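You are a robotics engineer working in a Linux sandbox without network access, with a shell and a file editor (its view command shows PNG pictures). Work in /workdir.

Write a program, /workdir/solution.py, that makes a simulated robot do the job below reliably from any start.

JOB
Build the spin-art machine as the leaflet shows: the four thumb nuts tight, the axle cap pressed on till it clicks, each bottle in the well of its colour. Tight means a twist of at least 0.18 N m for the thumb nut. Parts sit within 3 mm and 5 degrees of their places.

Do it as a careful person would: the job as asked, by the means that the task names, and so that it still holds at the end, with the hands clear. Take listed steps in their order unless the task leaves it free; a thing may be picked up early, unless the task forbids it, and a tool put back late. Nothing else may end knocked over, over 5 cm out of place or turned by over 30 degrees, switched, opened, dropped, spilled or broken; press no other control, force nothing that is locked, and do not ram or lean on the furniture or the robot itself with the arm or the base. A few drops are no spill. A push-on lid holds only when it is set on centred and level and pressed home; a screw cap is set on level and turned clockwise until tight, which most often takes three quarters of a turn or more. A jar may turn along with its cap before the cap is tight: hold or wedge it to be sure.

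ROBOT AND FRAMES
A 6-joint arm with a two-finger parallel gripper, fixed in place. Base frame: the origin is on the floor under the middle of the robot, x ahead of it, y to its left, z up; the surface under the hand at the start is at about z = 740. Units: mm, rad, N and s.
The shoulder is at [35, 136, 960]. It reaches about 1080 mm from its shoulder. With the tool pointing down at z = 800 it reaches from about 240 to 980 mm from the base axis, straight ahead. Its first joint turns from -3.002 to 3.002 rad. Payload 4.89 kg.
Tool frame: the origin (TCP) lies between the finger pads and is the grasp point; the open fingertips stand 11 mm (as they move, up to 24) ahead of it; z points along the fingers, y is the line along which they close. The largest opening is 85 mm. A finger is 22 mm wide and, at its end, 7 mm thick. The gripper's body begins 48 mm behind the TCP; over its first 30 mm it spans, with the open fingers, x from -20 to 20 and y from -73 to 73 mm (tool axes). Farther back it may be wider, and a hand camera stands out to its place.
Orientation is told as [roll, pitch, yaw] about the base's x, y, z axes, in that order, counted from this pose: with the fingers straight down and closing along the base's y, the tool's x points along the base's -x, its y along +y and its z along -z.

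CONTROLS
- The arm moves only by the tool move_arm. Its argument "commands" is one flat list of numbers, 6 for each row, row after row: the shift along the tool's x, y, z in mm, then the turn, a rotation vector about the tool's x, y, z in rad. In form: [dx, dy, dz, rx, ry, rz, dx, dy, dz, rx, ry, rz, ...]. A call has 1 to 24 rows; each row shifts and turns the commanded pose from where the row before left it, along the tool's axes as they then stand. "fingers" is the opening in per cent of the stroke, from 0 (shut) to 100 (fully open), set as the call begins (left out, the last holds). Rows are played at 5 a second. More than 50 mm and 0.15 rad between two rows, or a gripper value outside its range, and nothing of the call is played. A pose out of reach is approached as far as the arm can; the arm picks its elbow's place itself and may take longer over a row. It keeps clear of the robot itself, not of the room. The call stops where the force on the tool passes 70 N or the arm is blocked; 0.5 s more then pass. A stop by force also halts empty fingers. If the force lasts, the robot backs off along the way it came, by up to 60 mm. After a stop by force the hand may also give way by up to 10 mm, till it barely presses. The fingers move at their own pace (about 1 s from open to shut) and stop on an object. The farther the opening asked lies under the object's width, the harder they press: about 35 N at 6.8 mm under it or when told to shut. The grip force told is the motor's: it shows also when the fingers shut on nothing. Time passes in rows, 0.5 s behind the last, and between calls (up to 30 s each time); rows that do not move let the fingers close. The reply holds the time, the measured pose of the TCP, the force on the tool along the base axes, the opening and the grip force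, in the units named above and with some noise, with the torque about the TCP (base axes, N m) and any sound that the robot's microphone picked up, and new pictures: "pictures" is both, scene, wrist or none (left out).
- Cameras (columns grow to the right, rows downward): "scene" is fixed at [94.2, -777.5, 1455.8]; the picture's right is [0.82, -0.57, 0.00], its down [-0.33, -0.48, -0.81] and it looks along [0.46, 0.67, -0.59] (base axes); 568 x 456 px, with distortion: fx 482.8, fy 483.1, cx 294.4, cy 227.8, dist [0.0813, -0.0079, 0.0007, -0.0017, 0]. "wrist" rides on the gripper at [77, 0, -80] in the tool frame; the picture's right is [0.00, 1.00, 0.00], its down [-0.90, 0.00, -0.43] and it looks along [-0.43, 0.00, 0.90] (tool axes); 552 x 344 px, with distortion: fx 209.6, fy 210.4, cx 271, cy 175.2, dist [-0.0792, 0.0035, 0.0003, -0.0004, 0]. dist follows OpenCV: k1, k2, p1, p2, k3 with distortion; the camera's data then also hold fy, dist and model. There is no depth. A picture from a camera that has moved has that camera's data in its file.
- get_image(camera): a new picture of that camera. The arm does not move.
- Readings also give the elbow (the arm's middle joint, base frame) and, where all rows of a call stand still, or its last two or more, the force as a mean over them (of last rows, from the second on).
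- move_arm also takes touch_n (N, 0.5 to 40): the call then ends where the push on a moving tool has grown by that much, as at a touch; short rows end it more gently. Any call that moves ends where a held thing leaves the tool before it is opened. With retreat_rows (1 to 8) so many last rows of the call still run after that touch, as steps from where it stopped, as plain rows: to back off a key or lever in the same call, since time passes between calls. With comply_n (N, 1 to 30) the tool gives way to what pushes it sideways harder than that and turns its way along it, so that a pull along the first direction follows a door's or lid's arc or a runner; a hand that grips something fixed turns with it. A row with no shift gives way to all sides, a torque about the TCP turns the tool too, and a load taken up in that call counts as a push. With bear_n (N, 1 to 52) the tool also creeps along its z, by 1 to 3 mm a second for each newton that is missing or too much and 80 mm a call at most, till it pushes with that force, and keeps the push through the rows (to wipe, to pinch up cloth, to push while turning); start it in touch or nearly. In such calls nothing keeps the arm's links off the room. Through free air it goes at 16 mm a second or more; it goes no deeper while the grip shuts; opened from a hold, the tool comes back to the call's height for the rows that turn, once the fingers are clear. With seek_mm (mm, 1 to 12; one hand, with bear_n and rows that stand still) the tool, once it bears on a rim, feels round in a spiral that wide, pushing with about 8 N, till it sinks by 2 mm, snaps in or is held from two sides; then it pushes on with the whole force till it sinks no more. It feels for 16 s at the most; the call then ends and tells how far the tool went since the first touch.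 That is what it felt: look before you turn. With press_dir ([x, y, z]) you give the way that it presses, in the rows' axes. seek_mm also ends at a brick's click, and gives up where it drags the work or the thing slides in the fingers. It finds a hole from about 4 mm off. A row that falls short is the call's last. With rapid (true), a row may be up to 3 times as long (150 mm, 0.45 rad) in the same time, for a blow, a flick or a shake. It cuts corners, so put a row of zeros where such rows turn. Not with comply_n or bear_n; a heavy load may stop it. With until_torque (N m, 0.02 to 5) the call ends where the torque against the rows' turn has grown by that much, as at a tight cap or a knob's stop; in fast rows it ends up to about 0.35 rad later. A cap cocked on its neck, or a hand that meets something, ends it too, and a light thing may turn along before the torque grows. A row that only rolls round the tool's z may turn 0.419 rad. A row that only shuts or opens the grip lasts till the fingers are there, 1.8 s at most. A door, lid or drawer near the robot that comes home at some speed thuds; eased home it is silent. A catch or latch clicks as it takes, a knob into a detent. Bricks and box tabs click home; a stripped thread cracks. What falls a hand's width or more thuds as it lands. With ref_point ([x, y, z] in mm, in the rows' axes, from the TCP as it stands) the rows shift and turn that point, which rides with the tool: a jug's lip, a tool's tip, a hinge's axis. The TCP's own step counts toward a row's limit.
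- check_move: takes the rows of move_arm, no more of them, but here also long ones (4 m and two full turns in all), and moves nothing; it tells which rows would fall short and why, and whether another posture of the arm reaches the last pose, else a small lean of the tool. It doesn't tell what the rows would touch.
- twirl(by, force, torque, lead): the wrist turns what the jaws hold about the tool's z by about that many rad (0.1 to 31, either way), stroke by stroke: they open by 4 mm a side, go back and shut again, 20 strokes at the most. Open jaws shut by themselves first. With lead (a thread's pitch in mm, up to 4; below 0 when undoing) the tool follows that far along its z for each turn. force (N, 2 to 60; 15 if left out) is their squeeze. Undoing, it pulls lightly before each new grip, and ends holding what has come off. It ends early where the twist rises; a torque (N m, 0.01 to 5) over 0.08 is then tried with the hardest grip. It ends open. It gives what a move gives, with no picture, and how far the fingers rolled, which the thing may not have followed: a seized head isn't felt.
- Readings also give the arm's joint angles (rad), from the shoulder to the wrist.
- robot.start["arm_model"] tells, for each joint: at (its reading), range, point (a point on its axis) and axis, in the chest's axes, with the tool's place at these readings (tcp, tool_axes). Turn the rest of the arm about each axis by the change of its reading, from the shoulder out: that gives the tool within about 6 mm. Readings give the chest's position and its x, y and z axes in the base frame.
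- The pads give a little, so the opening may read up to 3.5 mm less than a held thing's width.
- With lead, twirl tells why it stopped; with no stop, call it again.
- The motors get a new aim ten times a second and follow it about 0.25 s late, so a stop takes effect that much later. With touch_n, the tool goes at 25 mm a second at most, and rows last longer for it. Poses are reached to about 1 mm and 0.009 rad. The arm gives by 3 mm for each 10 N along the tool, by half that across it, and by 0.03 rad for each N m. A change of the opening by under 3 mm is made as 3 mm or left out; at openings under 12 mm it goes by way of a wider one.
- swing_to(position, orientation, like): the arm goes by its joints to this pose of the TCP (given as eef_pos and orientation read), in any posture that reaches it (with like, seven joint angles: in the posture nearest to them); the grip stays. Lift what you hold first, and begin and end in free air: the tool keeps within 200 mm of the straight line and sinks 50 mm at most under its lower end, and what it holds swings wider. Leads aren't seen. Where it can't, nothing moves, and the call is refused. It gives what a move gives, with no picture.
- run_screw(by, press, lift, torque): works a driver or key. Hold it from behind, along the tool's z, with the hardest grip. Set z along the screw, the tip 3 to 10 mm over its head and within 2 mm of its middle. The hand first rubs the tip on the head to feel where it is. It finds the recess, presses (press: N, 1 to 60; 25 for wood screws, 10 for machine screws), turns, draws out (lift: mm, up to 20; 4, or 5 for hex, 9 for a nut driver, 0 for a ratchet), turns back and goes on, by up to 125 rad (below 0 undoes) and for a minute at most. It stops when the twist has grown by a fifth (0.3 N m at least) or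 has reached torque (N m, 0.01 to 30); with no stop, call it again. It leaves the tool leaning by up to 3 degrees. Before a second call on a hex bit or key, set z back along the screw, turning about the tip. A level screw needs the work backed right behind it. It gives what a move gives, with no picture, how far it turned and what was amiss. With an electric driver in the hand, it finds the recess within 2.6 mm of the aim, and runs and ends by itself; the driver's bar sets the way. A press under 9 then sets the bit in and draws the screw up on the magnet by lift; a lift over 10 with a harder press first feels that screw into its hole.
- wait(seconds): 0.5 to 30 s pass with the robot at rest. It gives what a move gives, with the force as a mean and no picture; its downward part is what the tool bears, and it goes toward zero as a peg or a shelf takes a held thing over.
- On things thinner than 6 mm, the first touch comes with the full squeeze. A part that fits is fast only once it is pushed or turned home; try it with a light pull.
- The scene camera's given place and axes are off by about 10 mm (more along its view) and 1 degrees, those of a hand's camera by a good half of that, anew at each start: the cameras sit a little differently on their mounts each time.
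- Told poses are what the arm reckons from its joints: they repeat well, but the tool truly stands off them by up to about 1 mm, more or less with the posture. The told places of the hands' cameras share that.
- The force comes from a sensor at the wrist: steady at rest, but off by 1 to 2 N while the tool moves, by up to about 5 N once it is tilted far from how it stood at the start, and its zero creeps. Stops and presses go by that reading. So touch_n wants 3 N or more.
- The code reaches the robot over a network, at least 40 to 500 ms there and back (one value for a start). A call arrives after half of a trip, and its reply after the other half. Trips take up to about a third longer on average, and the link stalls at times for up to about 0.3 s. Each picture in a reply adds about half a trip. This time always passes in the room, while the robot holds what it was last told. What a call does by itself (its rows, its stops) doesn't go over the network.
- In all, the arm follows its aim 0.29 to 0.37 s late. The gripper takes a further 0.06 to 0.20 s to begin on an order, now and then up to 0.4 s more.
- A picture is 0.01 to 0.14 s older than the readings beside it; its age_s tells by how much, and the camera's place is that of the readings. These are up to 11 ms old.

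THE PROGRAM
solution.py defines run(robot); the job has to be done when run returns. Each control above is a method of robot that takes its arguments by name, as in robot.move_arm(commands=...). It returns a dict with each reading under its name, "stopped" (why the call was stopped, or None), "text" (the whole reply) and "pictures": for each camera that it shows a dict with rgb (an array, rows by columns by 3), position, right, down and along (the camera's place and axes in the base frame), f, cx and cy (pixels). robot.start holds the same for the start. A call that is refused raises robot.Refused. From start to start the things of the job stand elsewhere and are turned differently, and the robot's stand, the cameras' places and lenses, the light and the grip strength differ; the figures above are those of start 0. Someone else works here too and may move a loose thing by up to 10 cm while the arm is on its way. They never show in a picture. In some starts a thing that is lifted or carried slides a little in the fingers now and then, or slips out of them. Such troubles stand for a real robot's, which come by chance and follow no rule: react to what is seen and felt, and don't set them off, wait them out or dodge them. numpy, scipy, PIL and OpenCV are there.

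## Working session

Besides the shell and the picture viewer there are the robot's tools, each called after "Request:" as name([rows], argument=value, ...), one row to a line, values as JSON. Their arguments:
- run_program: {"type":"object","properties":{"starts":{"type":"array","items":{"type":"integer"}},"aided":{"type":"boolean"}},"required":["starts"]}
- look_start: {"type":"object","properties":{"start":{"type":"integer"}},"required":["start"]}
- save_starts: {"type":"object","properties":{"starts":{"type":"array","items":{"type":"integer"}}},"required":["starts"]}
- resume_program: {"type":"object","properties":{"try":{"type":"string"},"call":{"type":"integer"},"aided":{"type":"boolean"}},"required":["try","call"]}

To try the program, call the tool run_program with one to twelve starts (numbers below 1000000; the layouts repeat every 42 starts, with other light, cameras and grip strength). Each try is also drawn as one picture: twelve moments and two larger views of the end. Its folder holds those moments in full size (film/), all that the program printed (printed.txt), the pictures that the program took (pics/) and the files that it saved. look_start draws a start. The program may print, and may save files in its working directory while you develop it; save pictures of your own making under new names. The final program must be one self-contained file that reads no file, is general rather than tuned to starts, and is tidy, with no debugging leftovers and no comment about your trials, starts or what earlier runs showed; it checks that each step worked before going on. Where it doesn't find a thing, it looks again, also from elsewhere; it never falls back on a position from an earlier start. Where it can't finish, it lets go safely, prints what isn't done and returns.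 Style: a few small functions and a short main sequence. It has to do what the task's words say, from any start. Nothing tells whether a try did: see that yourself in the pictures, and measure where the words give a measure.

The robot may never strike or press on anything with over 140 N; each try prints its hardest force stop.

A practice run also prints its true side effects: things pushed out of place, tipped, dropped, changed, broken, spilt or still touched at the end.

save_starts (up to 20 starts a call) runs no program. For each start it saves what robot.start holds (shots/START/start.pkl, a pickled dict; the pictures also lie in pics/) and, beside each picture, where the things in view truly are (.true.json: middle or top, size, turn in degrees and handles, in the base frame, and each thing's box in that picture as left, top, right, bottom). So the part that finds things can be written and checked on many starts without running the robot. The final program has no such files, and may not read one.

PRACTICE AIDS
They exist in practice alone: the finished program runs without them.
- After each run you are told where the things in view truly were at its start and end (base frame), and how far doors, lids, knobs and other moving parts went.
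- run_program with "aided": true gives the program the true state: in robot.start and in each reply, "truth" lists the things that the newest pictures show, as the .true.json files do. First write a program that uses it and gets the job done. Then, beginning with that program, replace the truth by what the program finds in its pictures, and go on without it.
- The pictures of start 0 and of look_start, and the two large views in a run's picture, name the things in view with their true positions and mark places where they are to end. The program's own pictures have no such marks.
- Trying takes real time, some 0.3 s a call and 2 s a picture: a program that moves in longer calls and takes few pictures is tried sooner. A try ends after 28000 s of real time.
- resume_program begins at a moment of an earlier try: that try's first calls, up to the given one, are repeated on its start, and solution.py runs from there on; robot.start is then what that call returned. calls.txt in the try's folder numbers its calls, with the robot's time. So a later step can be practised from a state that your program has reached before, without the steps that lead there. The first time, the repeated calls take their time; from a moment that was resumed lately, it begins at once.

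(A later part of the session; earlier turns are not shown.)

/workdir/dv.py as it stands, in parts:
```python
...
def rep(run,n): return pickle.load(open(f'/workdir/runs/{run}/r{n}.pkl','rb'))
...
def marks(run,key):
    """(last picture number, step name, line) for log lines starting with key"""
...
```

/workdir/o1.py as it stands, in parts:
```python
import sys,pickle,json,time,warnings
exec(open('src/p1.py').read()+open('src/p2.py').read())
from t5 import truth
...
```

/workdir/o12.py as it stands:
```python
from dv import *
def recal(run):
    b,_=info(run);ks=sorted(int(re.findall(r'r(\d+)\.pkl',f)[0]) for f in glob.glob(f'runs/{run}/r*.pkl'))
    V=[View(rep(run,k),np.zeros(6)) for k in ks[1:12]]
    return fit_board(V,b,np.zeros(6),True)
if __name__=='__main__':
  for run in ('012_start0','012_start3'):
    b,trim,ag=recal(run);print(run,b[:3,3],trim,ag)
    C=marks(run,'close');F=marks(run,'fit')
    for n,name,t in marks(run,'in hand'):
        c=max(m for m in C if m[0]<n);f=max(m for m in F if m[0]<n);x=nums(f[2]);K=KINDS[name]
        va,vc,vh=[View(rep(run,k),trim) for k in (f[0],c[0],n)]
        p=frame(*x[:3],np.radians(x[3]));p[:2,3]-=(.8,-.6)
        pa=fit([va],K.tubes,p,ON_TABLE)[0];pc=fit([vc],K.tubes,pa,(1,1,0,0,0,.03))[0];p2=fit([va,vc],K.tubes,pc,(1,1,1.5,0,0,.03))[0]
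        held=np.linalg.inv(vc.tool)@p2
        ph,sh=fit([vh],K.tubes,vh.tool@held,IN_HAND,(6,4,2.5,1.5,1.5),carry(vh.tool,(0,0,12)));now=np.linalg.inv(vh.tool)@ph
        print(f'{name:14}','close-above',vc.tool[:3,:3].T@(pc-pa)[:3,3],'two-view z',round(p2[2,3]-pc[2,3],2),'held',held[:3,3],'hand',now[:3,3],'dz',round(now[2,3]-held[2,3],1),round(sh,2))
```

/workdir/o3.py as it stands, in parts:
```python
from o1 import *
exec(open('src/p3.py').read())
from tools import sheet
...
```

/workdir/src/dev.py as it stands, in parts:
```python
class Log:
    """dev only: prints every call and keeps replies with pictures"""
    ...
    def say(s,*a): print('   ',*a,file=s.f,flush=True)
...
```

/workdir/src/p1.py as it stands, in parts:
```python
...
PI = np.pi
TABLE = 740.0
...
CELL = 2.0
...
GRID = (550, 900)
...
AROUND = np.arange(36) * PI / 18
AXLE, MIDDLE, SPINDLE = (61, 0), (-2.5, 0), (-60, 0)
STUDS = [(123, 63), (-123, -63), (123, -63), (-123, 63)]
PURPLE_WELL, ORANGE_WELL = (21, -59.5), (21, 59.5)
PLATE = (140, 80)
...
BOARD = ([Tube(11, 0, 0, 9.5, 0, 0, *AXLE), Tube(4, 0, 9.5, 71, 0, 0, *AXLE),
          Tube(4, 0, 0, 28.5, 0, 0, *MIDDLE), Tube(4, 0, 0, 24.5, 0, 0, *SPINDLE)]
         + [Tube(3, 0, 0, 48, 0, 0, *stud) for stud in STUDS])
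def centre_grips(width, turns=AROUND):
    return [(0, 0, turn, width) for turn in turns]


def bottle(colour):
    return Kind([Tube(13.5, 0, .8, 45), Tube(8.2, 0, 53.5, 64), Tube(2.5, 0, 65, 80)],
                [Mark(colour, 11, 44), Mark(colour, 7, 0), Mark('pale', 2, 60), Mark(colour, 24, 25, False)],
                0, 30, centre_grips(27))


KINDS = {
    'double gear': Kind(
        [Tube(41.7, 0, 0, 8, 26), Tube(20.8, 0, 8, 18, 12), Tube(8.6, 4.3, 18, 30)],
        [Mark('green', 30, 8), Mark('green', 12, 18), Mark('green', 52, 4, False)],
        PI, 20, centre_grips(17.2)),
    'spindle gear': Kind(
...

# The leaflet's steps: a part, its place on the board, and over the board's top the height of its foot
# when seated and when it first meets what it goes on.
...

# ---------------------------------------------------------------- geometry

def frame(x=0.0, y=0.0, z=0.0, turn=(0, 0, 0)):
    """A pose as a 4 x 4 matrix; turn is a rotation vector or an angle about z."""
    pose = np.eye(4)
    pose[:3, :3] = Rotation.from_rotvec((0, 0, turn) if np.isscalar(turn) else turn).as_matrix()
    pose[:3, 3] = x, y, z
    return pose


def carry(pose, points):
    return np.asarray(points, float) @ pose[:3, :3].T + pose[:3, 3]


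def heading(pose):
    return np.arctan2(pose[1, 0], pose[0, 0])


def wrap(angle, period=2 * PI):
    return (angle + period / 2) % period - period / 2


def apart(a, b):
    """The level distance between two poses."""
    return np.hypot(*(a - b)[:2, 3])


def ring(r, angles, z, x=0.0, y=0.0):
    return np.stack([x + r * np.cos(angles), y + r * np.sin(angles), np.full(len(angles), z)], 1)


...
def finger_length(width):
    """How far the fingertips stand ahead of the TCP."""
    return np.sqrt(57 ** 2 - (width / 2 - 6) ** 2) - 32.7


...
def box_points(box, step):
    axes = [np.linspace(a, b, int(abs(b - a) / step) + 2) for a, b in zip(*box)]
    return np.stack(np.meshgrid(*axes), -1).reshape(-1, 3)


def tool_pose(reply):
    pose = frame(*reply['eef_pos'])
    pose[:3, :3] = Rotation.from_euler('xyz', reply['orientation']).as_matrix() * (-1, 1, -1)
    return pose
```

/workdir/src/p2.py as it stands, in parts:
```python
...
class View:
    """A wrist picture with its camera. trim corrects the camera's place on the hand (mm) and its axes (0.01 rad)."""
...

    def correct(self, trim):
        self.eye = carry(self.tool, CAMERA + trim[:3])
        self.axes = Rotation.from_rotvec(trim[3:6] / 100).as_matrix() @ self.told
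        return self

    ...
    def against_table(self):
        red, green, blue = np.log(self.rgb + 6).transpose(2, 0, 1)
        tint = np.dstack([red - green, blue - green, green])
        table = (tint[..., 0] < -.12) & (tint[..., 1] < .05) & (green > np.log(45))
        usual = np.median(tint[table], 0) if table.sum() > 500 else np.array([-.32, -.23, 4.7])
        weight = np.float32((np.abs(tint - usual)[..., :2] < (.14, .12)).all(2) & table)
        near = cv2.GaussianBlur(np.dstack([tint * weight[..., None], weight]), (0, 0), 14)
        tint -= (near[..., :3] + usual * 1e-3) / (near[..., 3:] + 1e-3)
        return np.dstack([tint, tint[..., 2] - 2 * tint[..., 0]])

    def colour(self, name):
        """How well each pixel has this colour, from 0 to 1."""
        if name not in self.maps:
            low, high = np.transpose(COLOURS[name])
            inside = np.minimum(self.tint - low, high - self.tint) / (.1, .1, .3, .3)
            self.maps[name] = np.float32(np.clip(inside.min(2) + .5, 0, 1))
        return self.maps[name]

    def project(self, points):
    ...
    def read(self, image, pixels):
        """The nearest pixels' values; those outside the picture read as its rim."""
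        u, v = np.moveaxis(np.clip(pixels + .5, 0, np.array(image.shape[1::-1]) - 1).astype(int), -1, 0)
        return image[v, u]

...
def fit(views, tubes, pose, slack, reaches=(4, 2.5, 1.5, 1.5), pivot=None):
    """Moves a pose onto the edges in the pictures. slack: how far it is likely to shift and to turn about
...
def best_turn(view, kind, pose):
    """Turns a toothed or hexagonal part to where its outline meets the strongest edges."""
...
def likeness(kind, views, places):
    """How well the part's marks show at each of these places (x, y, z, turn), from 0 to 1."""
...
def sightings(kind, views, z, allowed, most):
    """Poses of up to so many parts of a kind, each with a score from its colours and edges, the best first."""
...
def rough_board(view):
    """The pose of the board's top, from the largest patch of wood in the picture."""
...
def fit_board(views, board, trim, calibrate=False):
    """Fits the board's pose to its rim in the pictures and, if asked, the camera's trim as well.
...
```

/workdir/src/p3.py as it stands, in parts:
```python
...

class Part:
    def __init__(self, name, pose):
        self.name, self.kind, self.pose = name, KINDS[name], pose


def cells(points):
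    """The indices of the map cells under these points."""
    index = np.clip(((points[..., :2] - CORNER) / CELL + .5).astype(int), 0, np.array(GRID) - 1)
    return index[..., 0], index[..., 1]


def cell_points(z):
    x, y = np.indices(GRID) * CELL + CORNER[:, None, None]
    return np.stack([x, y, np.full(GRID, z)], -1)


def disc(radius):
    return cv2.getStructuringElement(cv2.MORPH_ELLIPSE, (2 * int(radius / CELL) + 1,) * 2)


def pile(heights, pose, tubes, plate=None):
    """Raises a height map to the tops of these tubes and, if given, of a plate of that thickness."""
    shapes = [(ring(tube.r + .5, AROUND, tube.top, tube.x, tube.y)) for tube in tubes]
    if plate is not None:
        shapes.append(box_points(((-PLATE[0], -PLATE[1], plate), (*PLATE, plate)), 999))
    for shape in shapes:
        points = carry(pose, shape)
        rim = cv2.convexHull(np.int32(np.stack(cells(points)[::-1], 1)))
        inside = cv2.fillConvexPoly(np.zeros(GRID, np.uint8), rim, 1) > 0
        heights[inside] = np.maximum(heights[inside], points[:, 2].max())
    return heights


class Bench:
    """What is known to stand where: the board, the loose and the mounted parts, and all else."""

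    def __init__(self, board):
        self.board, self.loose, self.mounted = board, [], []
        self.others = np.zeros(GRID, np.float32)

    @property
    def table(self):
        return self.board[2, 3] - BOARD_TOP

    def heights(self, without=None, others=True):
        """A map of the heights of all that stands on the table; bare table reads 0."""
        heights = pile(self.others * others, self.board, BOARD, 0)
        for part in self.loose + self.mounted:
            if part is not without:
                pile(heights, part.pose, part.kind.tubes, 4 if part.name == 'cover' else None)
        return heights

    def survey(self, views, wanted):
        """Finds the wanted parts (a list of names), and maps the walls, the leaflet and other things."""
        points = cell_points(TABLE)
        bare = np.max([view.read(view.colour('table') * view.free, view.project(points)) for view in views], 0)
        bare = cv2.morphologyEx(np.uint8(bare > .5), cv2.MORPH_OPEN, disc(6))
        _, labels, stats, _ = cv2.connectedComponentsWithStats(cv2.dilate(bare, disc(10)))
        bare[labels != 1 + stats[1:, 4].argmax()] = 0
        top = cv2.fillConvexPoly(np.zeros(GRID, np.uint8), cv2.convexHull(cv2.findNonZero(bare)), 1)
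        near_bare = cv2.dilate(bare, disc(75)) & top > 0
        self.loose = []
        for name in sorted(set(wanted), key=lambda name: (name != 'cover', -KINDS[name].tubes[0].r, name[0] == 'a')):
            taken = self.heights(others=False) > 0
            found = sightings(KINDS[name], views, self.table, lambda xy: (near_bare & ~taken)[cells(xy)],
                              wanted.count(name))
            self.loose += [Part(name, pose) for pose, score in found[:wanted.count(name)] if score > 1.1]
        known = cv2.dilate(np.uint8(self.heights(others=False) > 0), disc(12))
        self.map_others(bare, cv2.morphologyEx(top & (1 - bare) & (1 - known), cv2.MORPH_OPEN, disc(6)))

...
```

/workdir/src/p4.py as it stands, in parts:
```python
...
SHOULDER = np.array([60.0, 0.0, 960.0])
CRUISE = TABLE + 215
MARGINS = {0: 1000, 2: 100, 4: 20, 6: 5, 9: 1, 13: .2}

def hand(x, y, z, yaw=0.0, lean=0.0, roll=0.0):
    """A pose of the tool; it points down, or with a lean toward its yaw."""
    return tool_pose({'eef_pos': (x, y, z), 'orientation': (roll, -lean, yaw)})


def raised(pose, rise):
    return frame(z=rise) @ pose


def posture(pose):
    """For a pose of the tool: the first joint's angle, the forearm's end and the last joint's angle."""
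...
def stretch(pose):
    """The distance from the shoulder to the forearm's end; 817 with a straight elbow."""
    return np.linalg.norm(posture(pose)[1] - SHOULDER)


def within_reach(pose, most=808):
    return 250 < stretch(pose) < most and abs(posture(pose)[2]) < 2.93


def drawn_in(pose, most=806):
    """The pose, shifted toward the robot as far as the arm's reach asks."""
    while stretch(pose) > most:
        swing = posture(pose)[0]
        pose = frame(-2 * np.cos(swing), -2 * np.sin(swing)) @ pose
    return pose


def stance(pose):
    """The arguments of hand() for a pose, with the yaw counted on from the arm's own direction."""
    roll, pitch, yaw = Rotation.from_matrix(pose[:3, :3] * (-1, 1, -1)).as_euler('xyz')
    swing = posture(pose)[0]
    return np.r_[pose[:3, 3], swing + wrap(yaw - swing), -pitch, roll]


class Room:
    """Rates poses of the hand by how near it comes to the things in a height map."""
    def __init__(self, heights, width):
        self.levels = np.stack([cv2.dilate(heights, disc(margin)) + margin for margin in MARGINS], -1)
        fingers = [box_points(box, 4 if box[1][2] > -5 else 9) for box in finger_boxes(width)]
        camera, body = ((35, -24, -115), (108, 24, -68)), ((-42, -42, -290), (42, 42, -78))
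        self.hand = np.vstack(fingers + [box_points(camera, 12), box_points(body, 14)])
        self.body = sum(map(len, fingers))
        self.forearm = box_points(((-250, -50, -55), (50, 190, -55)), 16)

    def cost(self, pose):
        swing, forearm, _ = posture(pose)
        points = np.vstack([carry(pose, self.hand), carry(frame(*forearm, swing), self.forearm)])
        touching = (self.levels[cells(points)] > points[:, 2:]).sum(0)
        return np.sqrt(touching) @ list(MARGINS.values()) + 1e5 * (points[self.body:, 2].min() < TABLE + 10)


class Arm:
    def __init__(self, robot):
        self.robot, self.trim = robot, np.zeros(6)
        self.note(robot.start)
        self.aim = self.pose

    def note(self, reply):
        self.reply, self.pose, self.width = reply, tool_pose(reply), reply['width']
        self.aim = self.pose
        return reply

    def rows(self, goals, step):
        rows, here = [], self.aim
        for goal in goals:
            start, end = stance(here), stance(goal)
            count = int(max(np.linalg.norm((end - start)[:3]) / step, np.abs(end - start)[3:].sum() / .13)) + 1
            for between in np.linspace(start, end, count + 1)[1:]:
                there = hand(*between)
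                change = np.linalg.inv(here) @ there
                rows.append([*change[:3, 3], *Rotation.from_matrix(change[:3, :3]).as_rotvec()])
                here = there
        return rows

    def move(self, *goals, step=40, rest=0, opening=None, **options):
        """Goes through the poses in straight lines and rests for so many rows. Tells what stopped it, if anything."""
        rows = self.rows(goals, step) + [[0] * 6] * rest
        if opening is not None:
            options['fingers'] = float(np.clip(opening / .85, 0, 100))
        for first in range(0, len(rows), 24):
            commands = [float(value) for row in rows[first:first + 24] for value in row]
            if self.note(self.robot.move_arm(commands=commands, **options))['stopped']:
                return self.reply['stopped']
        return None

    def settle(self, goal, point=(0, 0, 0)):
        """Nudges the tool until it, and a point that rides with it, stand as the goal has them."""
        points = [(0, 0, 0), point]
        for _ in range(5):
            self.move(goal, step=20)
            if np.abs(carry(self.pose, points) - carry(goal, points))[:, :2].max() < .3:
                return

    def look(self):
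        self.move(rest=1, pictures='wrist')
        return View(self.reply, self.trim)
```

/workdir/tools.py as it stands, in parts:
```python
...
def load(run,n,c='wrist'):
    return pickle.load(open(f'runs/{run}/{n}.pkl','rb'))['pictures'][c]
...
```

View /workdir/v/a.png

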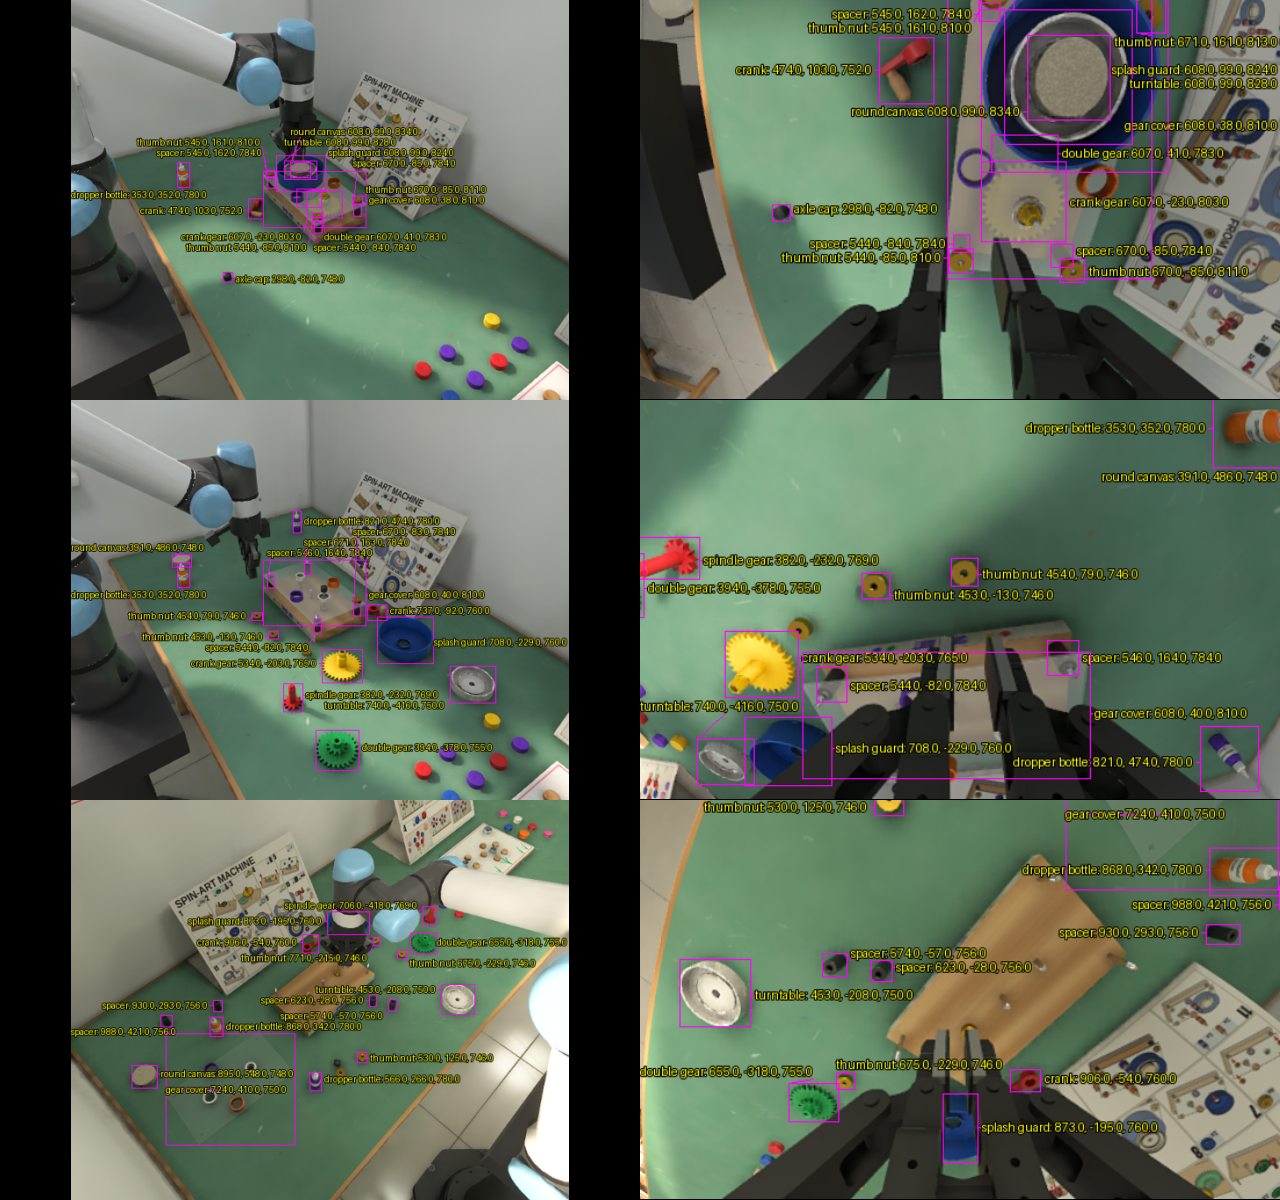

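```bash
cd /workdir
cp -r src src_old1
python - <<'E'
p=open('src/p1.py').read()
i=p.index("# The leaflet's steps");j=p.index("# ---------------------------------------------------------------- geometry")
p=p[:i]+'''# The leaflet's steps: a part, its place on the board, and over the board's top the height of its foot when it
# rests there and when it first meets what it goes on. twists: degrees to try where teeth or flats do not meet;
# key: the part on whose hexagon it sits.
Step = namedtuple('Step', 'name place seat entry twists key', defaults=((), None))
STEPS = [Step(*step) for step in (
    ('double gear', MIDDLE, 0, 29),
    ('spindle gear', SPINDLE, 0, 25, (10, -10)),
    ('crank gear', AXLE, 9.5, 71, (4, -4)),
    *(('spacer', stud, 0, 48) for stud in STUDS),
    ('cover', (0, 0), 32, 71),
    *(('thumb nut', stud, 42, 48) for stud in STUDS),
    ('splash guard', SPINDLE, 36, 58),
    ('turntable', SPINDLE, 50, 76, (30, 15, -15), 'spindle gear'),
    ('canvas', SPINDLE, 58, 70),
    ('crank', AXLE, 47, 71, (12, -12, 24, -24, 6, -6), 'crank gear'),
    ('axle cap', AXLE, 64.5, 71),
    ('purple bottle', PURPLE_WELL, 36, 52),
    ('orange bottle', ORANGE_WELL, 36, 52))]


'''+p[j:]
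p=p.replace("0, 30, centre_grips(27))","0, 24, centre_grips(27))")
open('src/p1.py','w').write(p)

p=open('src/p2.py').read()
p=p.replace("return np.dstack([tint, tint[..., 2] - 2 * tint[..., 0]])","return np.dstack([tint, tint[..., 2] - 2 * tint[..., 0]]).astype(np.float32)")
open('src/p2.py','w').write(p)

p=open('src/p3.py').read()
i=p.index("class Part:");j=p.index("def cells(")
p=p[:i]+'''class Part:
    def __init__(self, name, pose):
        self.name, self.kind, self.pose = name, KINDS[name], pose

    def shell(self):
        """Points on the part's outside, in its own frame."""
        points = [ring(tube.r, AROUND, z, tube.x, tube.y) for tube in self.kind.tubes for z in (tube.low, tube.top)]
        points.append(ring(.7 * self.kind.tubes[0].r, AROUND, 0))
        if self.name == 'cover':
            points.append(box_points(((-PLATE[0], -PLATE[1], 0), (*PLATE, 0)), 12))
        return np.vstack(points)


'''+p[j:]
i=p.index("def pile(");j=p.index("class Bench")
p=p[:i]+'''def footprint(points):
    rim = cv2.convexHull(np.int32(np.stack(cells(points)[::-1], 1)))
    return cv2.fillConvexPoly(np.zeros(GRID, np.uint8), rim, 1) > 0


def pile(heights, pose, tubes, plate=None):
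    """Raises a height map to the tops of these tubes and, if given, of a plate of that thickness."""
    for tube in tubes:
        points = carry(pose, np.vstack([ring(tube.r + .5, AROUND, z, tube.x, tube.y) for z in (tube.low, tube.top)]))
        solid = footprint(points)
        if tube.bore > 20:
            solid &= ~footprint(carry(pose, ring(tube.bore - 1.5, AROUND, tube.top)))
        np.maximum(heights, points[:, 2].max(), out=heights, where=solid)
    if plate is not None:
        points = carry(pose, box_points(((-PLATE[0], -PLATE[1], plate), (*PLATE, plate)), 999))
        np.maximum(heights, points[:, 2].max(), out=heights, where=footprint(points))
    return heights


'''+p[j:]
p=p.replace('''    def survey(self, views, wanted):''','''    def track(self, view):
        """Follows the board, which slides easily: by its rim, or by the cover and what stands on it.
        Tells whether the picture showed it well enough."""
        names = [part.name for part in self.mounted]
        if 'cover' in names:
            tubes = [] if names.count('thumb nut') == 4 else [tube._replace(low=36) for tube in BOARD[4:]]
            for part in self.mounted[names.index('cover'):]:
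                local = np.linalg.inv(self.board) @ part.pose
                tubes += [shifted(tube, local) for tube in part.kind.tubes if part.name in LANDMARKS]
            board, share = fit([view], tubes, self.board, (3, 3, 0, 0, 0, .03), (8, 5, 3, 1.5, 1.5))
            seen = share > .3
        else:
            board, _, share = fit_board([view], self.board, view.trim)
            seen = share >= 60
        SAY('track', (board - self.board)[:2, 3], round(np.degrees(wrap(heading(board) - heading(self.board))), 2), round(share, 2), board[:2, 3])
        if seen:
            for part in self.mounted:
                part.pose = board @ np.linalg.inv(self.board) @ part.pose
            self.board = board
        return seen

    def survey(self, views, wanted):''')
p=p.replace('''class Part:''','''LANDMARKS = ('cover', 'thumb nut', 'splash guard', 'purple bottle', 'orange bottle')


class Part:''')
p=p.replace('''def cells(points):''','''def shifted(tube, pose):
    x, y, z = carry(pose, (tube.x, tube.y, 0))
    return tube._replace(x=x, y=y, low=tube.low + z, top=tube.top + z)


def cells(points):''')
p=p.replace("taken = self.heights(others=False) > 0\n","taken = self.covered()\n").replace("np.uint8(self.heights(others=False) > 0)","np.uint8(self.covered())")
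p=p.replace('''    def heights(self, without=None, others=True):
        """A map of the heights of all that stands on the table; bare table reads 0."""
        heights = pile(self.others * others, self.board, BOARD, 0)''','''    def heights(self, without=None):
        """A map of the heights of all that stands on the table; bare table reads 0."""
        heights = pile(self.others.copy(), self.board, BOARD, 0)''')
p=p.replace('''    def track(self, view):''','''    def covered(self, without=None):
        """A map of where the board and the known parts stand."""
        covered = pile(np.zeros(GRID), self.board, [], 0) > 0
        for part in self.loose + self.mounted:
            if part is not without:
                covered |= footprint(carry(part.pose, part.shell()))
        return covered

    def track(self, view):''')
open('src/p3.py','w').write(p)

p=open('src/p2.py').read()
p=p.replace("    def correct(self, trim):\n","    def correct(self, trim):\n        self.trim = trim\n")
open('src/p2.py','w').write(p)

p=open('src/p4.py').read()
p=p.replace('''        self.levels = np.stack([cv2.dilate(heights, disc(margin)) + margin for margin in MARGINS], -1)
''','''        self.heights = heights
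        self.levels = np.stack([cv2.dilate(heights, disc(margin)) + margin for margin in MARGINS], -1)
''')
i=p.index("    def cost(self, pose):");j=p.index("class Arm:")
p=p[:i]+'''    def points(self, pose):
        swing, forearm, _ = posture(pose)
        return np.vstack([carry(pose, self.hand), carry(frame(*forearm, swing), self.forearm)])

    def cost(self, pose):
        points = self.points(pose)
        touching = (self.levels[cells(points)] > points[:, 2:]).sum(0)
        return np.sqrt(touching) @ list(MARGINS.values()) + 1e5 * (points[self.body:, 2].min() < TABLE + 10)

    def corner(self, start, end, radius):
        """The corner of the two-legged level way that leads over the fewest things."""
        coarse = cv2.dilate(self.heights, np.ones((5, 5)))[2::5, 2::5]
        need = np.maximum(cv2.dilate(coarse, disc(radius / 5)), cv2.dilate(coarse, disc(130 / 5)) - 100)
        corners = np.vstack([(start + end) / 2, cell_points(0)[::12, ::12, :2].reshape(-1, 2)])
        along = np.linspace(0, 1, 40)[:, None, None]
        ways = np.concatenate([start + (corners - start) * along, corners + (end - corners) * along])
        out = np.linalg.norm(ways - SHOULDER[:2], axis=2)
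        astray = (out < min(380, *out[[0, -1], 0])) | (out > max(860, *out[[0, -1], 0]))
        rows, columns = cells(ways)
        toll = 1 + np.maximum(need[rows // 5, columns // 5] - TABLE, 0) / 25 + 50 * astray
        return corners[(toll[1:] * np.linalg.norm(np.diff(ways, axis=0), axis=2)).sum(0).argmin()]

    def way(self, start, end, load, clearance):
        """Poses from start to end that keep the hand and its load (points in the tool's frame) over all things."""
        first, last = stance(start), stance(end)
        radius = np.hypot(*(load @ start[:3, :3].T)[:, :2].T).max(initial=25) + 25
        corners = np.array([first[:2], self.corner(first[:2], last[:2], radius), last[:2]])
        reached = np.r_[0, np.linalg.norm(np.diff(corners, axis=0), axis=1).cumsum()]
        along = np.linspace(0, reached[-1], 60)
        stances = np.linspace(first, last, 60)
        stances[:, :2] = np.transpose([np.interp(along, reached, values) for values in corners.T])
        poses = [drawn_in(hand(*values), max(806, stretch(start), stretch(end))) for values in stances]
        need = []
        for pose in poses:
            points = np.vstack([self.points(pose), carry(pose, load)])
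            below = np.maximum(self.levels[(*cells(points), -1)] - max(MARGINS), TABLE)
            need.append(min(pose[2, 3] + (below - points[:, 2]).max() + clearance, CRUISE))
        need[0], need[-1] = max(need[0], first[2]), max(need[-1], last[2])
        heights = (need - 1.5 * np.maximum(np.abs(along - along[:, None]) - 15, 0)).max(1)
        return [raised(pose, z - pose[2, 3]) for pose, z in zip(poses, heights)] + [end]


'''+p[j:]
i=p.index("class Arm:")
p=p[:i]+'''class Arm:
    def __init__(self, robot):
        self.robot, self.trim, self.sounds = robot, np.zeros(6), ''
        self.note(robot.start)

    def note(self, reply):
        self.reply, self.pose, self.width = reply, tool_pose(reply), reply['width']
        self.sounds += reply['text'].partition('heard:')[2].partition('\\n')[0]

    def play(self, rows, opening=None, **options):
        """Plays rows of move_arm. Tells what stopped them, if anything."""
        if opening is not None:
            options['fingers'] = float(np.clip(opening / .85, 0, 100))
        for first in range(0, len(rows), 24):
            commands = [float(value) for row in rows[first:first + 24] for value in row]
            self.note(self.robot.move_arm(commands=commands, **options))
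            if self.reply['stopped']:
                break
        return self.reply['stopped']

    def move(self, *goals, step=40, **options):
        """Goes through the poses in straight lines, by so many mm a row."""
        stances = np.array([stance(pose) for pose in (self.pose, *goals)])
        changes = np.abs(np.diff(stances, axis=0))
        efforts = np.maximum(np.linalg.norm(changes[:, :3], axis=1) / step, changes[:, 3:].sum(1) / .13)
        reached = np.r_[0, efforts.cumsum()]
        along = np.linspace(0, reached[-1], int(reached[-1]) + 2)
        poses = [hand(*values) for values in zip(*(np.interp(along, reached, values) for values in stances.T))]
        shifts = [np.linalg.inv(here) @ there for here, there in zip(poses, poses[1:])]
        rows = [[*shift[:3, 3], *Rotation.from_matrix(shift[:3, :3]).as_rotvec()] for shift in shifts]
        return self.play(rows, **options)

    def roll_to(self, angle, step, **options):
        """Sets the fingers, then turns the last joint to an angle, by so many rad a row."""
        by = angle - self.reply['joint angles'][-1]
        count = int(abs(by) / step) + 1
        return self.play([STILL] + [[0, 0, 0, 0, 0, by / count]] * count, **options)

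    def grip(self, opening):
        self.play([STILL] * 2, opening)

    def look(self):
        self.play([STILL], pictures='wrist')
        return View(self.reply, self.trim)


'''
p=p.replace("MARGINS = {","STILL = [0] * 6\nMARGINS = {")
open('src/p4.py','w').write(p)
E
cat > src/p5.py <<'E'
# ---------------------------------------------------------------- the job

GAP = 10
ON_TABLE = (2, 2, 0, 0, 0, .1)
IN_HAND = (.15, 1.5, 3, .005, .005, .01)
NO_LOAD = np.zeros((0, 3))


class Trouble(Exception):
    """A step went wrong."""


def grip_pose(part, grip, lean=0.0):
    x, y, turn, width = grip
    between_pads = carry(part.pose, (x, y, part.kind.tip + 8 * np.cos(lean) + 11 * abs(np.sin(lean))))
    return hand(*between_pads, heading(part.pose) + turn, lean) @ frame(z=8 - finger_length(width))


def hover_pose(pose):
    return raised(pose, max(TABLE + 118 - pose[2, 3], 55))


def best_seat(room, kind, seat, held):
    """The cost and the pose of the tool that puts a held part on its seat with the most room."""
    turns = np.arange(0, 6.2, kind.period or PI / 6)
    poses = [seat @ frame(turn=turn) @ np.linalg.inv(held) for turn in turns]
    return min(((room.cost(pose) + .3 * abs(posture(pose)[2]) + 1e6 * (not within_reach(pose)), pose)
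                for pose in poses), key=lambda option: option[0])


class Builder:
    def __init__(self, robot):
        self.arm, self.bench = Arm(robot), None
        self.part, self.held = None, None

    def go(self, *goals, **options):
        """A move that nothing should stop."""
        stopped = self.arm.move(*goals, **options)
        if stopped:
            raise Trouble(stopped)

    def travel(self, goal, opening=None):
        """Goes to a pose: an empty hand well above all things, a held part low and slowly."""
        arm = self.arm
        if self.held is None:
            room = Room(self.bench.heights(), max(arm.width, opening or 0))
            self.go(*room.way(arm.pose, goal, NO_LOAD, 60), step=45, opening=opening)
        else:
            room = Room(self.bench.heights(without=self.part), arm.width)
            self.go(*room.way(arm.pose, goal, carry(self.held, self.part.shell()), 15), step=26)

    def find_board(self):
        for x, y in ((560, 130), (680, 130), (560, -100), (560, 350), (440, 130)):
            self.go(hand(x, y, 1100), opening=85)
            board = rough_board(self.arm.look())
            if board is not None:
                return board
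        raise Trouble('the board is not to be seen')

    def calibrate(self):
        """Finds the board and the camera's true place on the hand. Gives the pictures of the whole table."""
        arm = self.arm
        self.bench = Bench(self.find_board())
        wide, close = self.look_around(), []
        x, y = self.bench.board[:2, 3]
        for z, yaw in ((1000, 0), (890, 0), (890, 1.3), (890, 2.4), (890, -1.3)):
            self.go(hand(x, y, z, yaw))
            close.append(arm.look())
        board, arm.trim, _ = fit_board(wide + close, self.bench.board, arm.trim, calibrate=True)
        collars = [sum(view.read(view.colour('brass'), view.project(carry(pose, ring(8, AROUND, 9, *AXLE)))).sum()
                       for view in close) for pose in (board, board @ frame(turn=PI))]
        board = board @ frame(turn=PI * np.argmax(collars))
        board[2, 3] = self.feel_height(board @ frame(-20, 45))
        self.bench.board, arm.trim, agree = fit_board(wide + close, board, arm.trim, calibrate=True)
        SAY('board', self.bench.board[:3, 3], np.degrees(heading(self.bench.board)), arm.trim, agree)
        if agree < 400:
            raise Trouble('the board is not seen well enough')
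        return wide

    def feel_height(self, spot_pose):
        above = hand(*spot_pose[:3, 3], wrap(heading(spot_pose) + PI / 2, PI)) @ frame(z=-finger_length(0))
        self.go(raised(above, 100), opening=0)
        self.go(raised(above, 14))
        touched = self.arm.move(raised(above, -8), step=1, touch_n=4)
        height = self.arm.pose[2, 3] - finger_length(0)
        self.go(raised(above, 100))
        if not touched:
            raise Trouble('the board is not felt')
        return height

    def look_around(self):
        x, y = self.bench.board[:2, 3]
        views = []
        self.go(drawn_in(raised(self.arm.pose, max(1020 - self.arm.pose[2, 3], 0))), opening=85)
        for dx, dy in ((-200, 0), (-200, 300), (50, 330), (50, 0), (50, -330), (-200, -300)):
            self.go(drawn_in(hand(x + dx, y + dy, 1020)))
            views.append(self.arm.look())
        return views

    def inspect(self):
        """Looks at the machine from above, and notes where it now stands."""
        for dx, z, yaw in ((30, 935, 0), (0, 980, 1.2), (0, 980, -1.2)):
            self.travel(hand(self.bench.board[0, 3] + dx, self.bench.board[1, 3], z, yaw), opening=85)
            view = self.arm.look()
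            if self.bench.track(view):
                return view
        raise Trouble('the board is not to be seen')

    def plan_grip(self, seat):
        """The grip and lean with the most room, upright if the arm reaches that far."""
        part = self.part
        room = Room(self.bench.heights(without=part), part.kind.grips[0][3] + GAP)
        for leans in ([0.0], np.radians(np.r_[-55:-4:5, 5:25:5])):
            options = []
            for grip in part.kind.grips:
                for lean in leans:
                    pose = grip_pose(part, grip, lean)
                    if within_reach(pose) and within_reach(hover_pose(pose)):
                        cost = room.cost(pose) + .3 * abs(posture(pose)[2]) + 10 * abs(lean)
                        options.append((cost, grip, lean))
            options = sorted(options)[:16]
            if options and options[0][0] < MARGINS[0]:
                break
        if not options:
            raise Trouble(f'the {part.name} is out of reach')

        def total(option):
            cost, grip, lean = option
            held = np.linalg.inv(grip_pose(part, grip)) @ part.pose
            return cost + (0 if lean else .2 * best_seat(room, part.kind, seat, held)[0])

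        best = min(options, key=total)
        SAY('plan', part.name, part.pose[:2, 3], 'cost', round(best[0], 1), round(total(best), 1), np.array(best[1]), np.degrees(best[2]))
        return best[1:]

    def sight(self):
        """Looks at the loose part from where the hand is, and updates its pose."""
        part, view = self.part, self.arm.look()
        taken = self.bench.covered(without=part)
        found = sightings(part.kind, [view], self.bench.table,
                          lambda xy: (np.hypot(*(xy - part.pose[:2, 3]).T) < 190) & ~taken[cells(xy)], 1)
        SAY('sight', [(p[:2, 3], round(float(s), 2)) for p, s in found])
        pose, score = max(found, key=lambda f: f[1] - apart(f[0], part.pose) / 400, default=(None, 0))
        if score < 1.1:
            raise Trouble(f'the {part.name} is not where it was')
        if apart(pose, part.pose) > 10: SAY('MOVED', part.name, round(apart(pose, part.pose)))
        pose = fit([view], part.kind.tubes, pose, ON_TABLE)[0]
        part.pose, share = fit([view], part.kind.tubes, best_turn(view, part.kind, pose), ON_TABLE, (1.5, 1.5))
        SAY('fit', part.pose[:3, 3], round(np.degrees(heading(part.pose)), 1), round(share, 2))
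        return view

    def pick(self, seat):
        """Takes the loose part. Tells whether the hand holds it upright."""
        arm, part = self.arm, self.part
        for _ in range(4):
            grip, lean = self.plan_grip(seat)
            expected = grip_pose(part, grip, lean)
            self.travel(hover_pose(expected), opening=grip[3] + GAP + 1.5)
            above = self.sight()
            turn = stance(expected)[3] - heading(part.pose)
            grip = min(part.kind.grips, key=lambda g: abs(wrap(g[2] - turn)) + apart(grip_pose(part, g, lean), expected) / 100)
            pose = grip_pose(part, grip, lean)
            if apart(pose, expected) < 8:
                break
        self.go(hover_pose(pose), raised(pose, part.kind.tubes[-1].top + 8 - part.kind.tip), step=25)
        self.go(pose, step=4, touch_n=5)
        old = part.pose
        close = arm.look()
        part.pose, share = fit([above, close], part.kind.tubes, part.pose, (1, 1, 1.5, 0, 0, .03))
        part.pose = best_turn(close, part.kind, part.pose)
        SAY('close', (part.pose - old)[:3, 3], 'tool', (np.linalg.inv(arm.pose) @ part.pose)[:3, 3], 'turn', round(np.degrees(wrap(heading(part.pose) - heading(old))), 2), round(share, 2))
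        held = np.linalg.inv(arm.pose) @ part.pose
        arm.grip(grip[3] - 10)
        if abs(arm.width - grip[3]) > 3.5 or arm.width < 1.5:
            raise Trouble(f'the {part.name} is not in the fingers')
        self.held = held
        return lean == 0

    def let_go(self, gap=7):
        self.arm.grip(max(self.arm.width + 1.5 + gap, 13))
        self.held = None
        self.go(raised(self.arm.pose, 30), step=10)

    def set_aside(self):
        """Puts the held part down on a free spot where the hand can take it upright."""
        arm, part = self.arm, self.part
        heights = self.bench.heights(without=part)
        room = Room(heights, arm.width + GAP)
        size = np.hypot(*part.shell()[:, :2].T).max() - 25 * (part.name == 'cover')
        spots = cell_points(self.bench.table)[::8, ::8].reshape(-1, 3)
        space = (cv2.distanceTransform(np.uint8(heights == 0), cv2.DIST_L2, 5) * CELL - size)[cells(spots)]
        out = np.hypot(*(spots - SHOULDER)[:, :2].T)
        fine = (spots[:, 0] > 380) & (out > 400) & (out < 850) & (space > 20)
        here = arm.pose @ self.held
        rating = np.linalg.norm(spots - here[:3, 3], axis=1) - 8 * np.minimum(space, 45)
        for x, y, z in spots[fine][rating[fine].argsort()]:
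            bearing = [np.arctan2(*(p - SHOULDER[:2])[::-1]) for p in (np.array([x, y]), here[:2, 3])]
            place = frame(x, y, z, heading(here) + bearing[0] - bearing[1])
            pose = place @ np.linalg.inv(self.held)
            if within_reach(pose) and room.cost(pose) < 5:
                break
        else:
            raise Trouble('there is no free spot on the table')
        SAY('aside', place[:2, 3])
        self.travel(raised(pose, 12))
        arm.move(raised(pose, -5), step=1.5, touch_n=3)
        part.pose = place
        self.let_go(GAP)

    def measure_hold(self):
        """Looks how the part sits in the fingers, since it may have slid."""
        view, kind = self.arm.look(), self.part.kind
        pose, share = fit([view], kind.tubes, view.tool @ self.held, IN_HAND, (6, 4, 2.5, 1.5, 1.5), carry(view.tool, (0, 0, 12)))
        now = np.linalg.inv(view.tool) @ pose
        SAY('in hand', now[:3, 3], 'change', (now - self.held)[:3, 3], np.degrees(Rotation.from_matrix((now @ np.linalg.inv(self.held))[:3, :3]).as_rotvec()), round(share, 2))
        self.held = now

    def height_over(self, seat):
        return (self.arm.pose @ self.held - seat)[2, 3]

    def sink(self, seat):
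        """Lowers the held part, and feels for the hole where it is caught. Tells whether it came down."""
        arm = self.arm
        arm.move(raised(arm.pose, -self.height_over(seat) - 3), step=2.5, touch_n=8)
        SAY('RESULT', self.part.name, 'gap', round(self.height_over(seat), 1), (arm.pose @ self.held - seat)[:2, 3])
        for attempt in range(4):
            if 2.5 < self.height_over(seat) < 9:
                self.measure_hold()
            if self.height_over(seat) < 2.5:
                return True
            if attempt < 3:
                arm.play([STILL] * 2, bear_n=10, seek_mm=3)
                SAY('SEEK gap', round(self.height_over(seat), 1), (arm.pose @ self.held - seat)[:2, 3], str(arm.reply['stopped'])[18:40])
        return False

    def insert(self, step, seat):
        """Brings the held part over its seat and down onto it. Gives the seat, turned as the part went on."""
        arm, depth = self.arm, step.entry - step.seat
        room = Room(self.bench.heights(without=self.part), arm.width + 8)
        cost, pose = best_seat(room, self.part.kind, seat, self.held)
        seat = pose @ self.held
        self.travel(raised(pose, depth + 18))
        self.measure_hold()
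        pose = seat @ np.linalg.inv(self.held)
        if step.name != 'cover':
            pose = hand(*stance(pose)[:4])
            pose = frame(*(seat - pose @ self.held)[:3, 3]) @ pose
        for rise in (12, 7, 3):
            self.go(raised(pose, depth + rise))
        SAY('seat cost', round(cost, 1), 'err', stance(arm.pose) - stance(raised(pose, depth + 3)))
        for twist in np.radians((0, *step.twists)):
            if twist:
                here = arm.pose @ self.held
                turn = wrap(heading(seat) + twist - heading(here))
                SAY('TWIST', np.degrees(twist))
                self.go(raised(arm.pose, 3))
                self.go(here @ frame(z=3, turn=turn) @ np.linalg.inv(self.held))
            if self.sink(seat):
                return seat @ frame(turn=twist)
        raise Trouble(f'the {step.name} does not go on')

    def run_down(self, seat):
        """Spins a nut down its stud, fast at first and slowly near the end, until it resists."""
        arm, turned = self.arm, 0
        low = raised(arm.pose, -self.height_over(seat) - 6)
        self.held = None
        while turned < 60:
            start = arm.reply['joint angles'][-1]
            fast = turned < 34.5
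            end = min(2.9, start + 35 - turned) if fast else 2.9
            stopped = arm.roll_to(end, .41 if fast else .13, opening=15, until_torque=.12)
            turned += arm.reply['joint angles'][-1] - start
            if stopped:
                SAY('TURNED', round(turned, 1), arm.reply['wrist_torque'])
                return
            if end == 2.9:
                arm.roll_to(-2.9, .41, opening=35)
                if arm.pose[2, 3] > low[2, 3] + 1.5:
                    self.go(raised(arm.pose, low[2, 3] - arm.pose[2, 3]))
        raise Trouble('the thumb nut does not take')

    def tighten(self):
        """Twists a seated nut with the hardest grip, and reads the twist. Weak fingers slip before the first aim."""
        arm = self.arm
        for aim in (.27, .22, .2, .19, .19):
            arm.roll_to(min(arm.reply['joint angles'][-1], 1), .41, opening=35)
            idle = arm.reply['wrist_torque'][2]
            arm.grip(0)
            if arm.width < 22:
                raise Trouble('the thumb nut is not in the fingers')
            stopped = arm.roll_to(arm.reply['joint angles'][-1] + .68, .03, until_torque=aim)
            SAY('TIGHT', aim, idle, arm.reply['wrist_torque'][2], arm.reply['gripper_force'], bool(stopped))
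            if stopped:
                return
        raise Trouble('the thumb nut is not tight')

    def press_cap(self, seat):
        """Presses on the cap with the shut fingertips, harder and harder, until it clicks."""
        arm = self.arm
        top = hand(*carry(seat, (0, 0, 15 + finger_length(0))), stance(arm.pose)[3])
        self.go(raised(top, 12), opening=0)
        self.go(raised(top, 6))
        arm.move(raised(top, -4), step=2, touch_n=4)
        pushed = 0
        while not arm.sounds and arm.reply['ft_force'][2] < 56 and pushed < 32:
            arm.play([[0, 0, 2.5, 0, 0, 0], STILL])
            pushed += 2.5
        SAY('PRESS', pushed, arm.reply['ft_force'], arm.sounds)
        arm.play([[0, 0, -pushed / 3 - 8, 0, 0, 0]] * 3)
        if 'snap' not in arm.sounds and 'click' not in arm.sounds:
            raise Trouble('the axle cap did not click')

    def seat_of(self, step):
        keys = [heading(part.pose) - heading(self.bench.board) for part in self.bench.mounted if part.name == step.key]
        return self.bench.board @ frame(*step.place, step.seat, wrap(sum(keys), PI / 3))

    def mount(self, step):
        arm, bench, seat = self.arm, self.bench, self.seat_of(step)
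        self.part = part = min((p for p in bench.loose if p.name == step.name), key=lambda p: apart(p.pose, seat))
        for _ in range(3):
            if self.pick(seat):
                break
            self.set_aside()
        arm.sounds = ''
        seat = self.insert(step, seat)
        if step.name == 'crank':
            here = arm.pose @ self.held
            turn = wrap(heading(bench.board) - heading(here))
            if abs(turn) > .04:
                self.go(here @ frame(turn=turn) @ np.linalg.inv(self.held))
            seat = seat @ frame(turn=wrap(heading(bench.board) - heading(seat)))
        if step.name == 'thumb nut':
            self.run_down(seat)
            self.tighten()
            seat = raised(seat, -6)
        offset = (arm.pose @ self.held - seat)[:2, 3] if step.name == 'axle cap' else 0
        self.let_go()
        if step.name == 'axle cap':
            self.press_cap(frame(*offset) @ seat)
        part.pose = seat
        bench.loose.remove(part)
        bench.mounted.append(part)
        view = self.inspect()
        seen, share = fit([view], part.kind.tubes, part.pose, ON_TABLE)
        like = [round(float(likeness(part.kind._replace(marks=[m]), [view], np.array([[*part.pose[:3, 3], heading(part.pose)]]))[0]), 2) for m in part.kind.marks]
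        SAY('after', (np.linalg.inv(part.pose) @ seen)[:2, 3], round(np.degrees(wrap(heading(seen) - heading(part.pose))), 1), round(share, 2), like)

    def recover(self, wanted):
        arm = self.arm
        if self.held is not None and arm.reply['gripper_force'] > 3 and arm.width > 1.5:
            self.set_aside()
        else:
            here = arm.pose
            self.let_go()
            for yaw in (0, 1.5, -1.5):
                self.travel(drawn_in(hand(*here[:2, 3], 900, stance(hand(*here[:3, 3]))[3] + yaw)), opening=85)
                arm.look()
        self.inspect()
        self.bench.survey(self.look_around(), wanted)
        SAY('SURVEY', [(p.name, p.pose[:2, 3].round()) for p in self.bench.loose if p.name == self.part.name])


E
cat >> src/dev.py <<'E'
LOG=[None]
def SAY(*a):
    if LOG[0]: LOG[0].say(*a)
    elif LOG[1:]: print('   ',*a)
E
cat > exp/e6.py <<'E'
np.set_printoptions(precision=2,suppress=True,linewidth=200)
STATE=None
def keep(B,i):
    import pickle
    b=B.bench
    pickle.dump(dict(i=i,trim=B.arm.trim,board=b.board,loose=[(p.name,p.pose) for p in b.loose],mounted=[(p.name,p.pose) for p in b.mounted],others=b.others),open(f'state{i}.pkl','wb'))
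    SAY('STATE',i,'call',B.arm.robot.n)
def run(robot):
    robot=LOG[0]=Log(robot);B=Builder(robot);first=0
    if STATE:
        import pickle,zlib,base64
        s=pickle.loads(zlib.decompress(base64.b64decode(STATE)));first=s['i'];B.arm.trim=s['trim'];b=B.bench=Bench(s['board'])
        b.loose=[Part(*x) for x in s['loose']];b.mounted=[Part(*x) for x in s['mounted']];b.others=s['others']
    else:
        views=B.calibrate();B.bench.survey(views,[s.name for s in STEPS])
        for x,y in ((396,144),(360,0),(330,-80),(300,-80)):
            rows=[]
            d=np.linalg.inv(B.arm.pose)@hand(x,y,770,0)
            r=robot.r.check_move(commands=[float(v) for v in [*d[:3,3],*Rotation.from_matrix(d[:3,:3]).as_rotvec()]]);SAY('CHECK',x,y,round(stretch(hand(x,y,770))),r['text'][:200].replace('\n',' '))
    for i,step in list(enumerate(STEPS))[first:]:
        keep(B,i);SAY('=====',step.name)
        for attempt in range(3):
            try: B.mount(step);break
            except (Trouble,ValueError) as e:
                SAY('TROUBLE',e,B.arm.pose[:3,3],B.arm.sounds)
                if len(B.bench.mounted)>i: return
                try: B.recover([s.name for s in STEPS[i:]])
                except Trouble as e: SAY('GIVE UP',e);return
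        else: return
    SAY('DONE')
E
sed -i 's/^for k in range(1,6): exec.*/for k in sorted(glob.glob("\/workdir\/src\/p?.py")): exec(open(k).read())\nexec(open("\/workdir\/src\/dev.py").read())/' dv.py
cat > o13.py <<'E'
from dv import *
from o12 import recal
def bench_of(run,i):
    s=pickle.load(open(f'runs/{run}/state{i}.pkl','rb'));b=Bench(s['board'])
    b.loose=[Part(*x) for x in s['loose']];b.mounted=[Part(*x) for x in s['mounted']];b.others=s['others'];return b,s['trim']
if __name__=='__main__':
  LOG.append(1)
  run='012_start3';_,trim,_=recal(run)
  A=marks(run,'after')
  for i in range(8,18):
    b,_=bench_of(run,i);v=View(rep(run,A[i-1][0]),trim);t=time.time();print(A[i-1][1],b.board[:2,3],end='');b.track(v)
  print(time.time()-t)
  b,_=bench_of(run,3);im=cv2.applyColorMap(np.uint8(np.clip(b.heights()-700,0,255)),cv2.COLORMAP_BONE)
  for part in b.loose:
    st=[s for s in STEPS if s.name==part.name][0];g=part.kind.grips[0];p=grip_pose(part,g);held=np.linalg.inv(p)@part.pose
    if not within_reach(p): continue
    t=time.time();room=Room(b.heights(without=part),g[3]);seat=b.board@frame(*st.place,st.seat)
    goal=raised(best_seat(room,part.kind,seat,held)[1],st.entry-st.seat+18)
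    W=room.way(p,goal,carry(held,part.shell()),15);P=np.array([(w@held)[:3,3] for w in W])
    print(part.name,round(time.time()-t,2),(P[::5,2]-740).round())
    cv2.polylines(im,[np.int32(np.stack(cells(P)[::-1],1))],False,(0,0,255))
  cv2.imwrite('v/a.png',im[::-1,::-1])
E
python o13.py
```

```text
cover [758.44 187.05]    track [-0.95  1.38] 0.16 0.44 [757.48 188.43]
thumb nut [758.4  186.81]    track [-1.05  1.7 ] 0.0 0.45 [757.36 188.52]
thumb nut [757.94 186.56]    track [-1.35  1.75] 0.05 0.44 [756.59 188.31]
thumb nut [757.51 186.72]    track [-0.93  1.77] 0.12 0.46 [756.57 188.49]
thumb nut [757.56 187.  ]    track [-0.99  1.61] -0.05 0.47 [756.57 188.6 ]
splash guard [757.76 186.43]    track [-0.63  2.2 ] -0.34 0.51 [757.12 188.63]
turntable [758.27 186.96]    track [-1.07  1.73] -0.2 0.47 [757.2  188.68]
canvas [757.77 186.9 ]    track [-0.5   1.56] -0.35 0.45 [757.28 188.46]
crank [755.55 185.19]    track [-0.39  1.66] -0.09 0.35 [755.16 186.84]
axle cap [755.84 185.26]    track [-0.51  1.28] -0.05 0.33 [755.33 186.54]
0.20424461364746094
cover 0.13 [ 15.  42.  91.  83.  92. 100. 100. 100. 100. 114. 114. 114. 117.]
splash guard 0.11 [ 15.  46.  86.  91.  91.  91.  67.  54.  54.  86. 100. 100. 104.]
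turntable 0.11 [ 15.  15.  15.  15.  28.  28.  15.  15.  18.  43.  60. 100. 122.]
crank 0.1 [ 39.  40.  43.  45.  57.  68.  85. 102. 113. 114. 114. 117. 117.]
purple bottle 0.1 [15. 15. 15. 15. 15. 15. 15. 15. 27. 28. 43. 84. 98.]
thumb nut 0.1 [15. 15. 15. 15. 15. 15. 15. 43. 43. 43. 57. 91. 94.]
thumb nut 0.1 [15. 15. 15. 15. 15. 25. 43. 43. 43. 55. 86. 91. 94.]
thumb nut 0.1 [ 15.  43.  47.  47.  47.  43.  56.  85. 114. 114. 114.  91.  94.]
thumb nut 0.1 [15. 15. 23. 15. 15. 15. 15. 23. 15. 43. 43. 86. 94.]
spacer 0.11 [15. 15. 15. 15. 15. 15. 26. 40. 63. 86. 91. 94. 94.]
spacer 0.11 [ 39.  43.  43.  47.  58.  85. 114. 114. 114. 114.  98.  91.  94.]
spacer 0.1 [15. 15. 15. 36. 42. 42. 43. 43. 62. 85. 91. 94. 94.]
axle cap 0.1 [ 15.  15.  15.  15.  15.  15.  15.  15.  39.  59.  93. 114. 117.]
```

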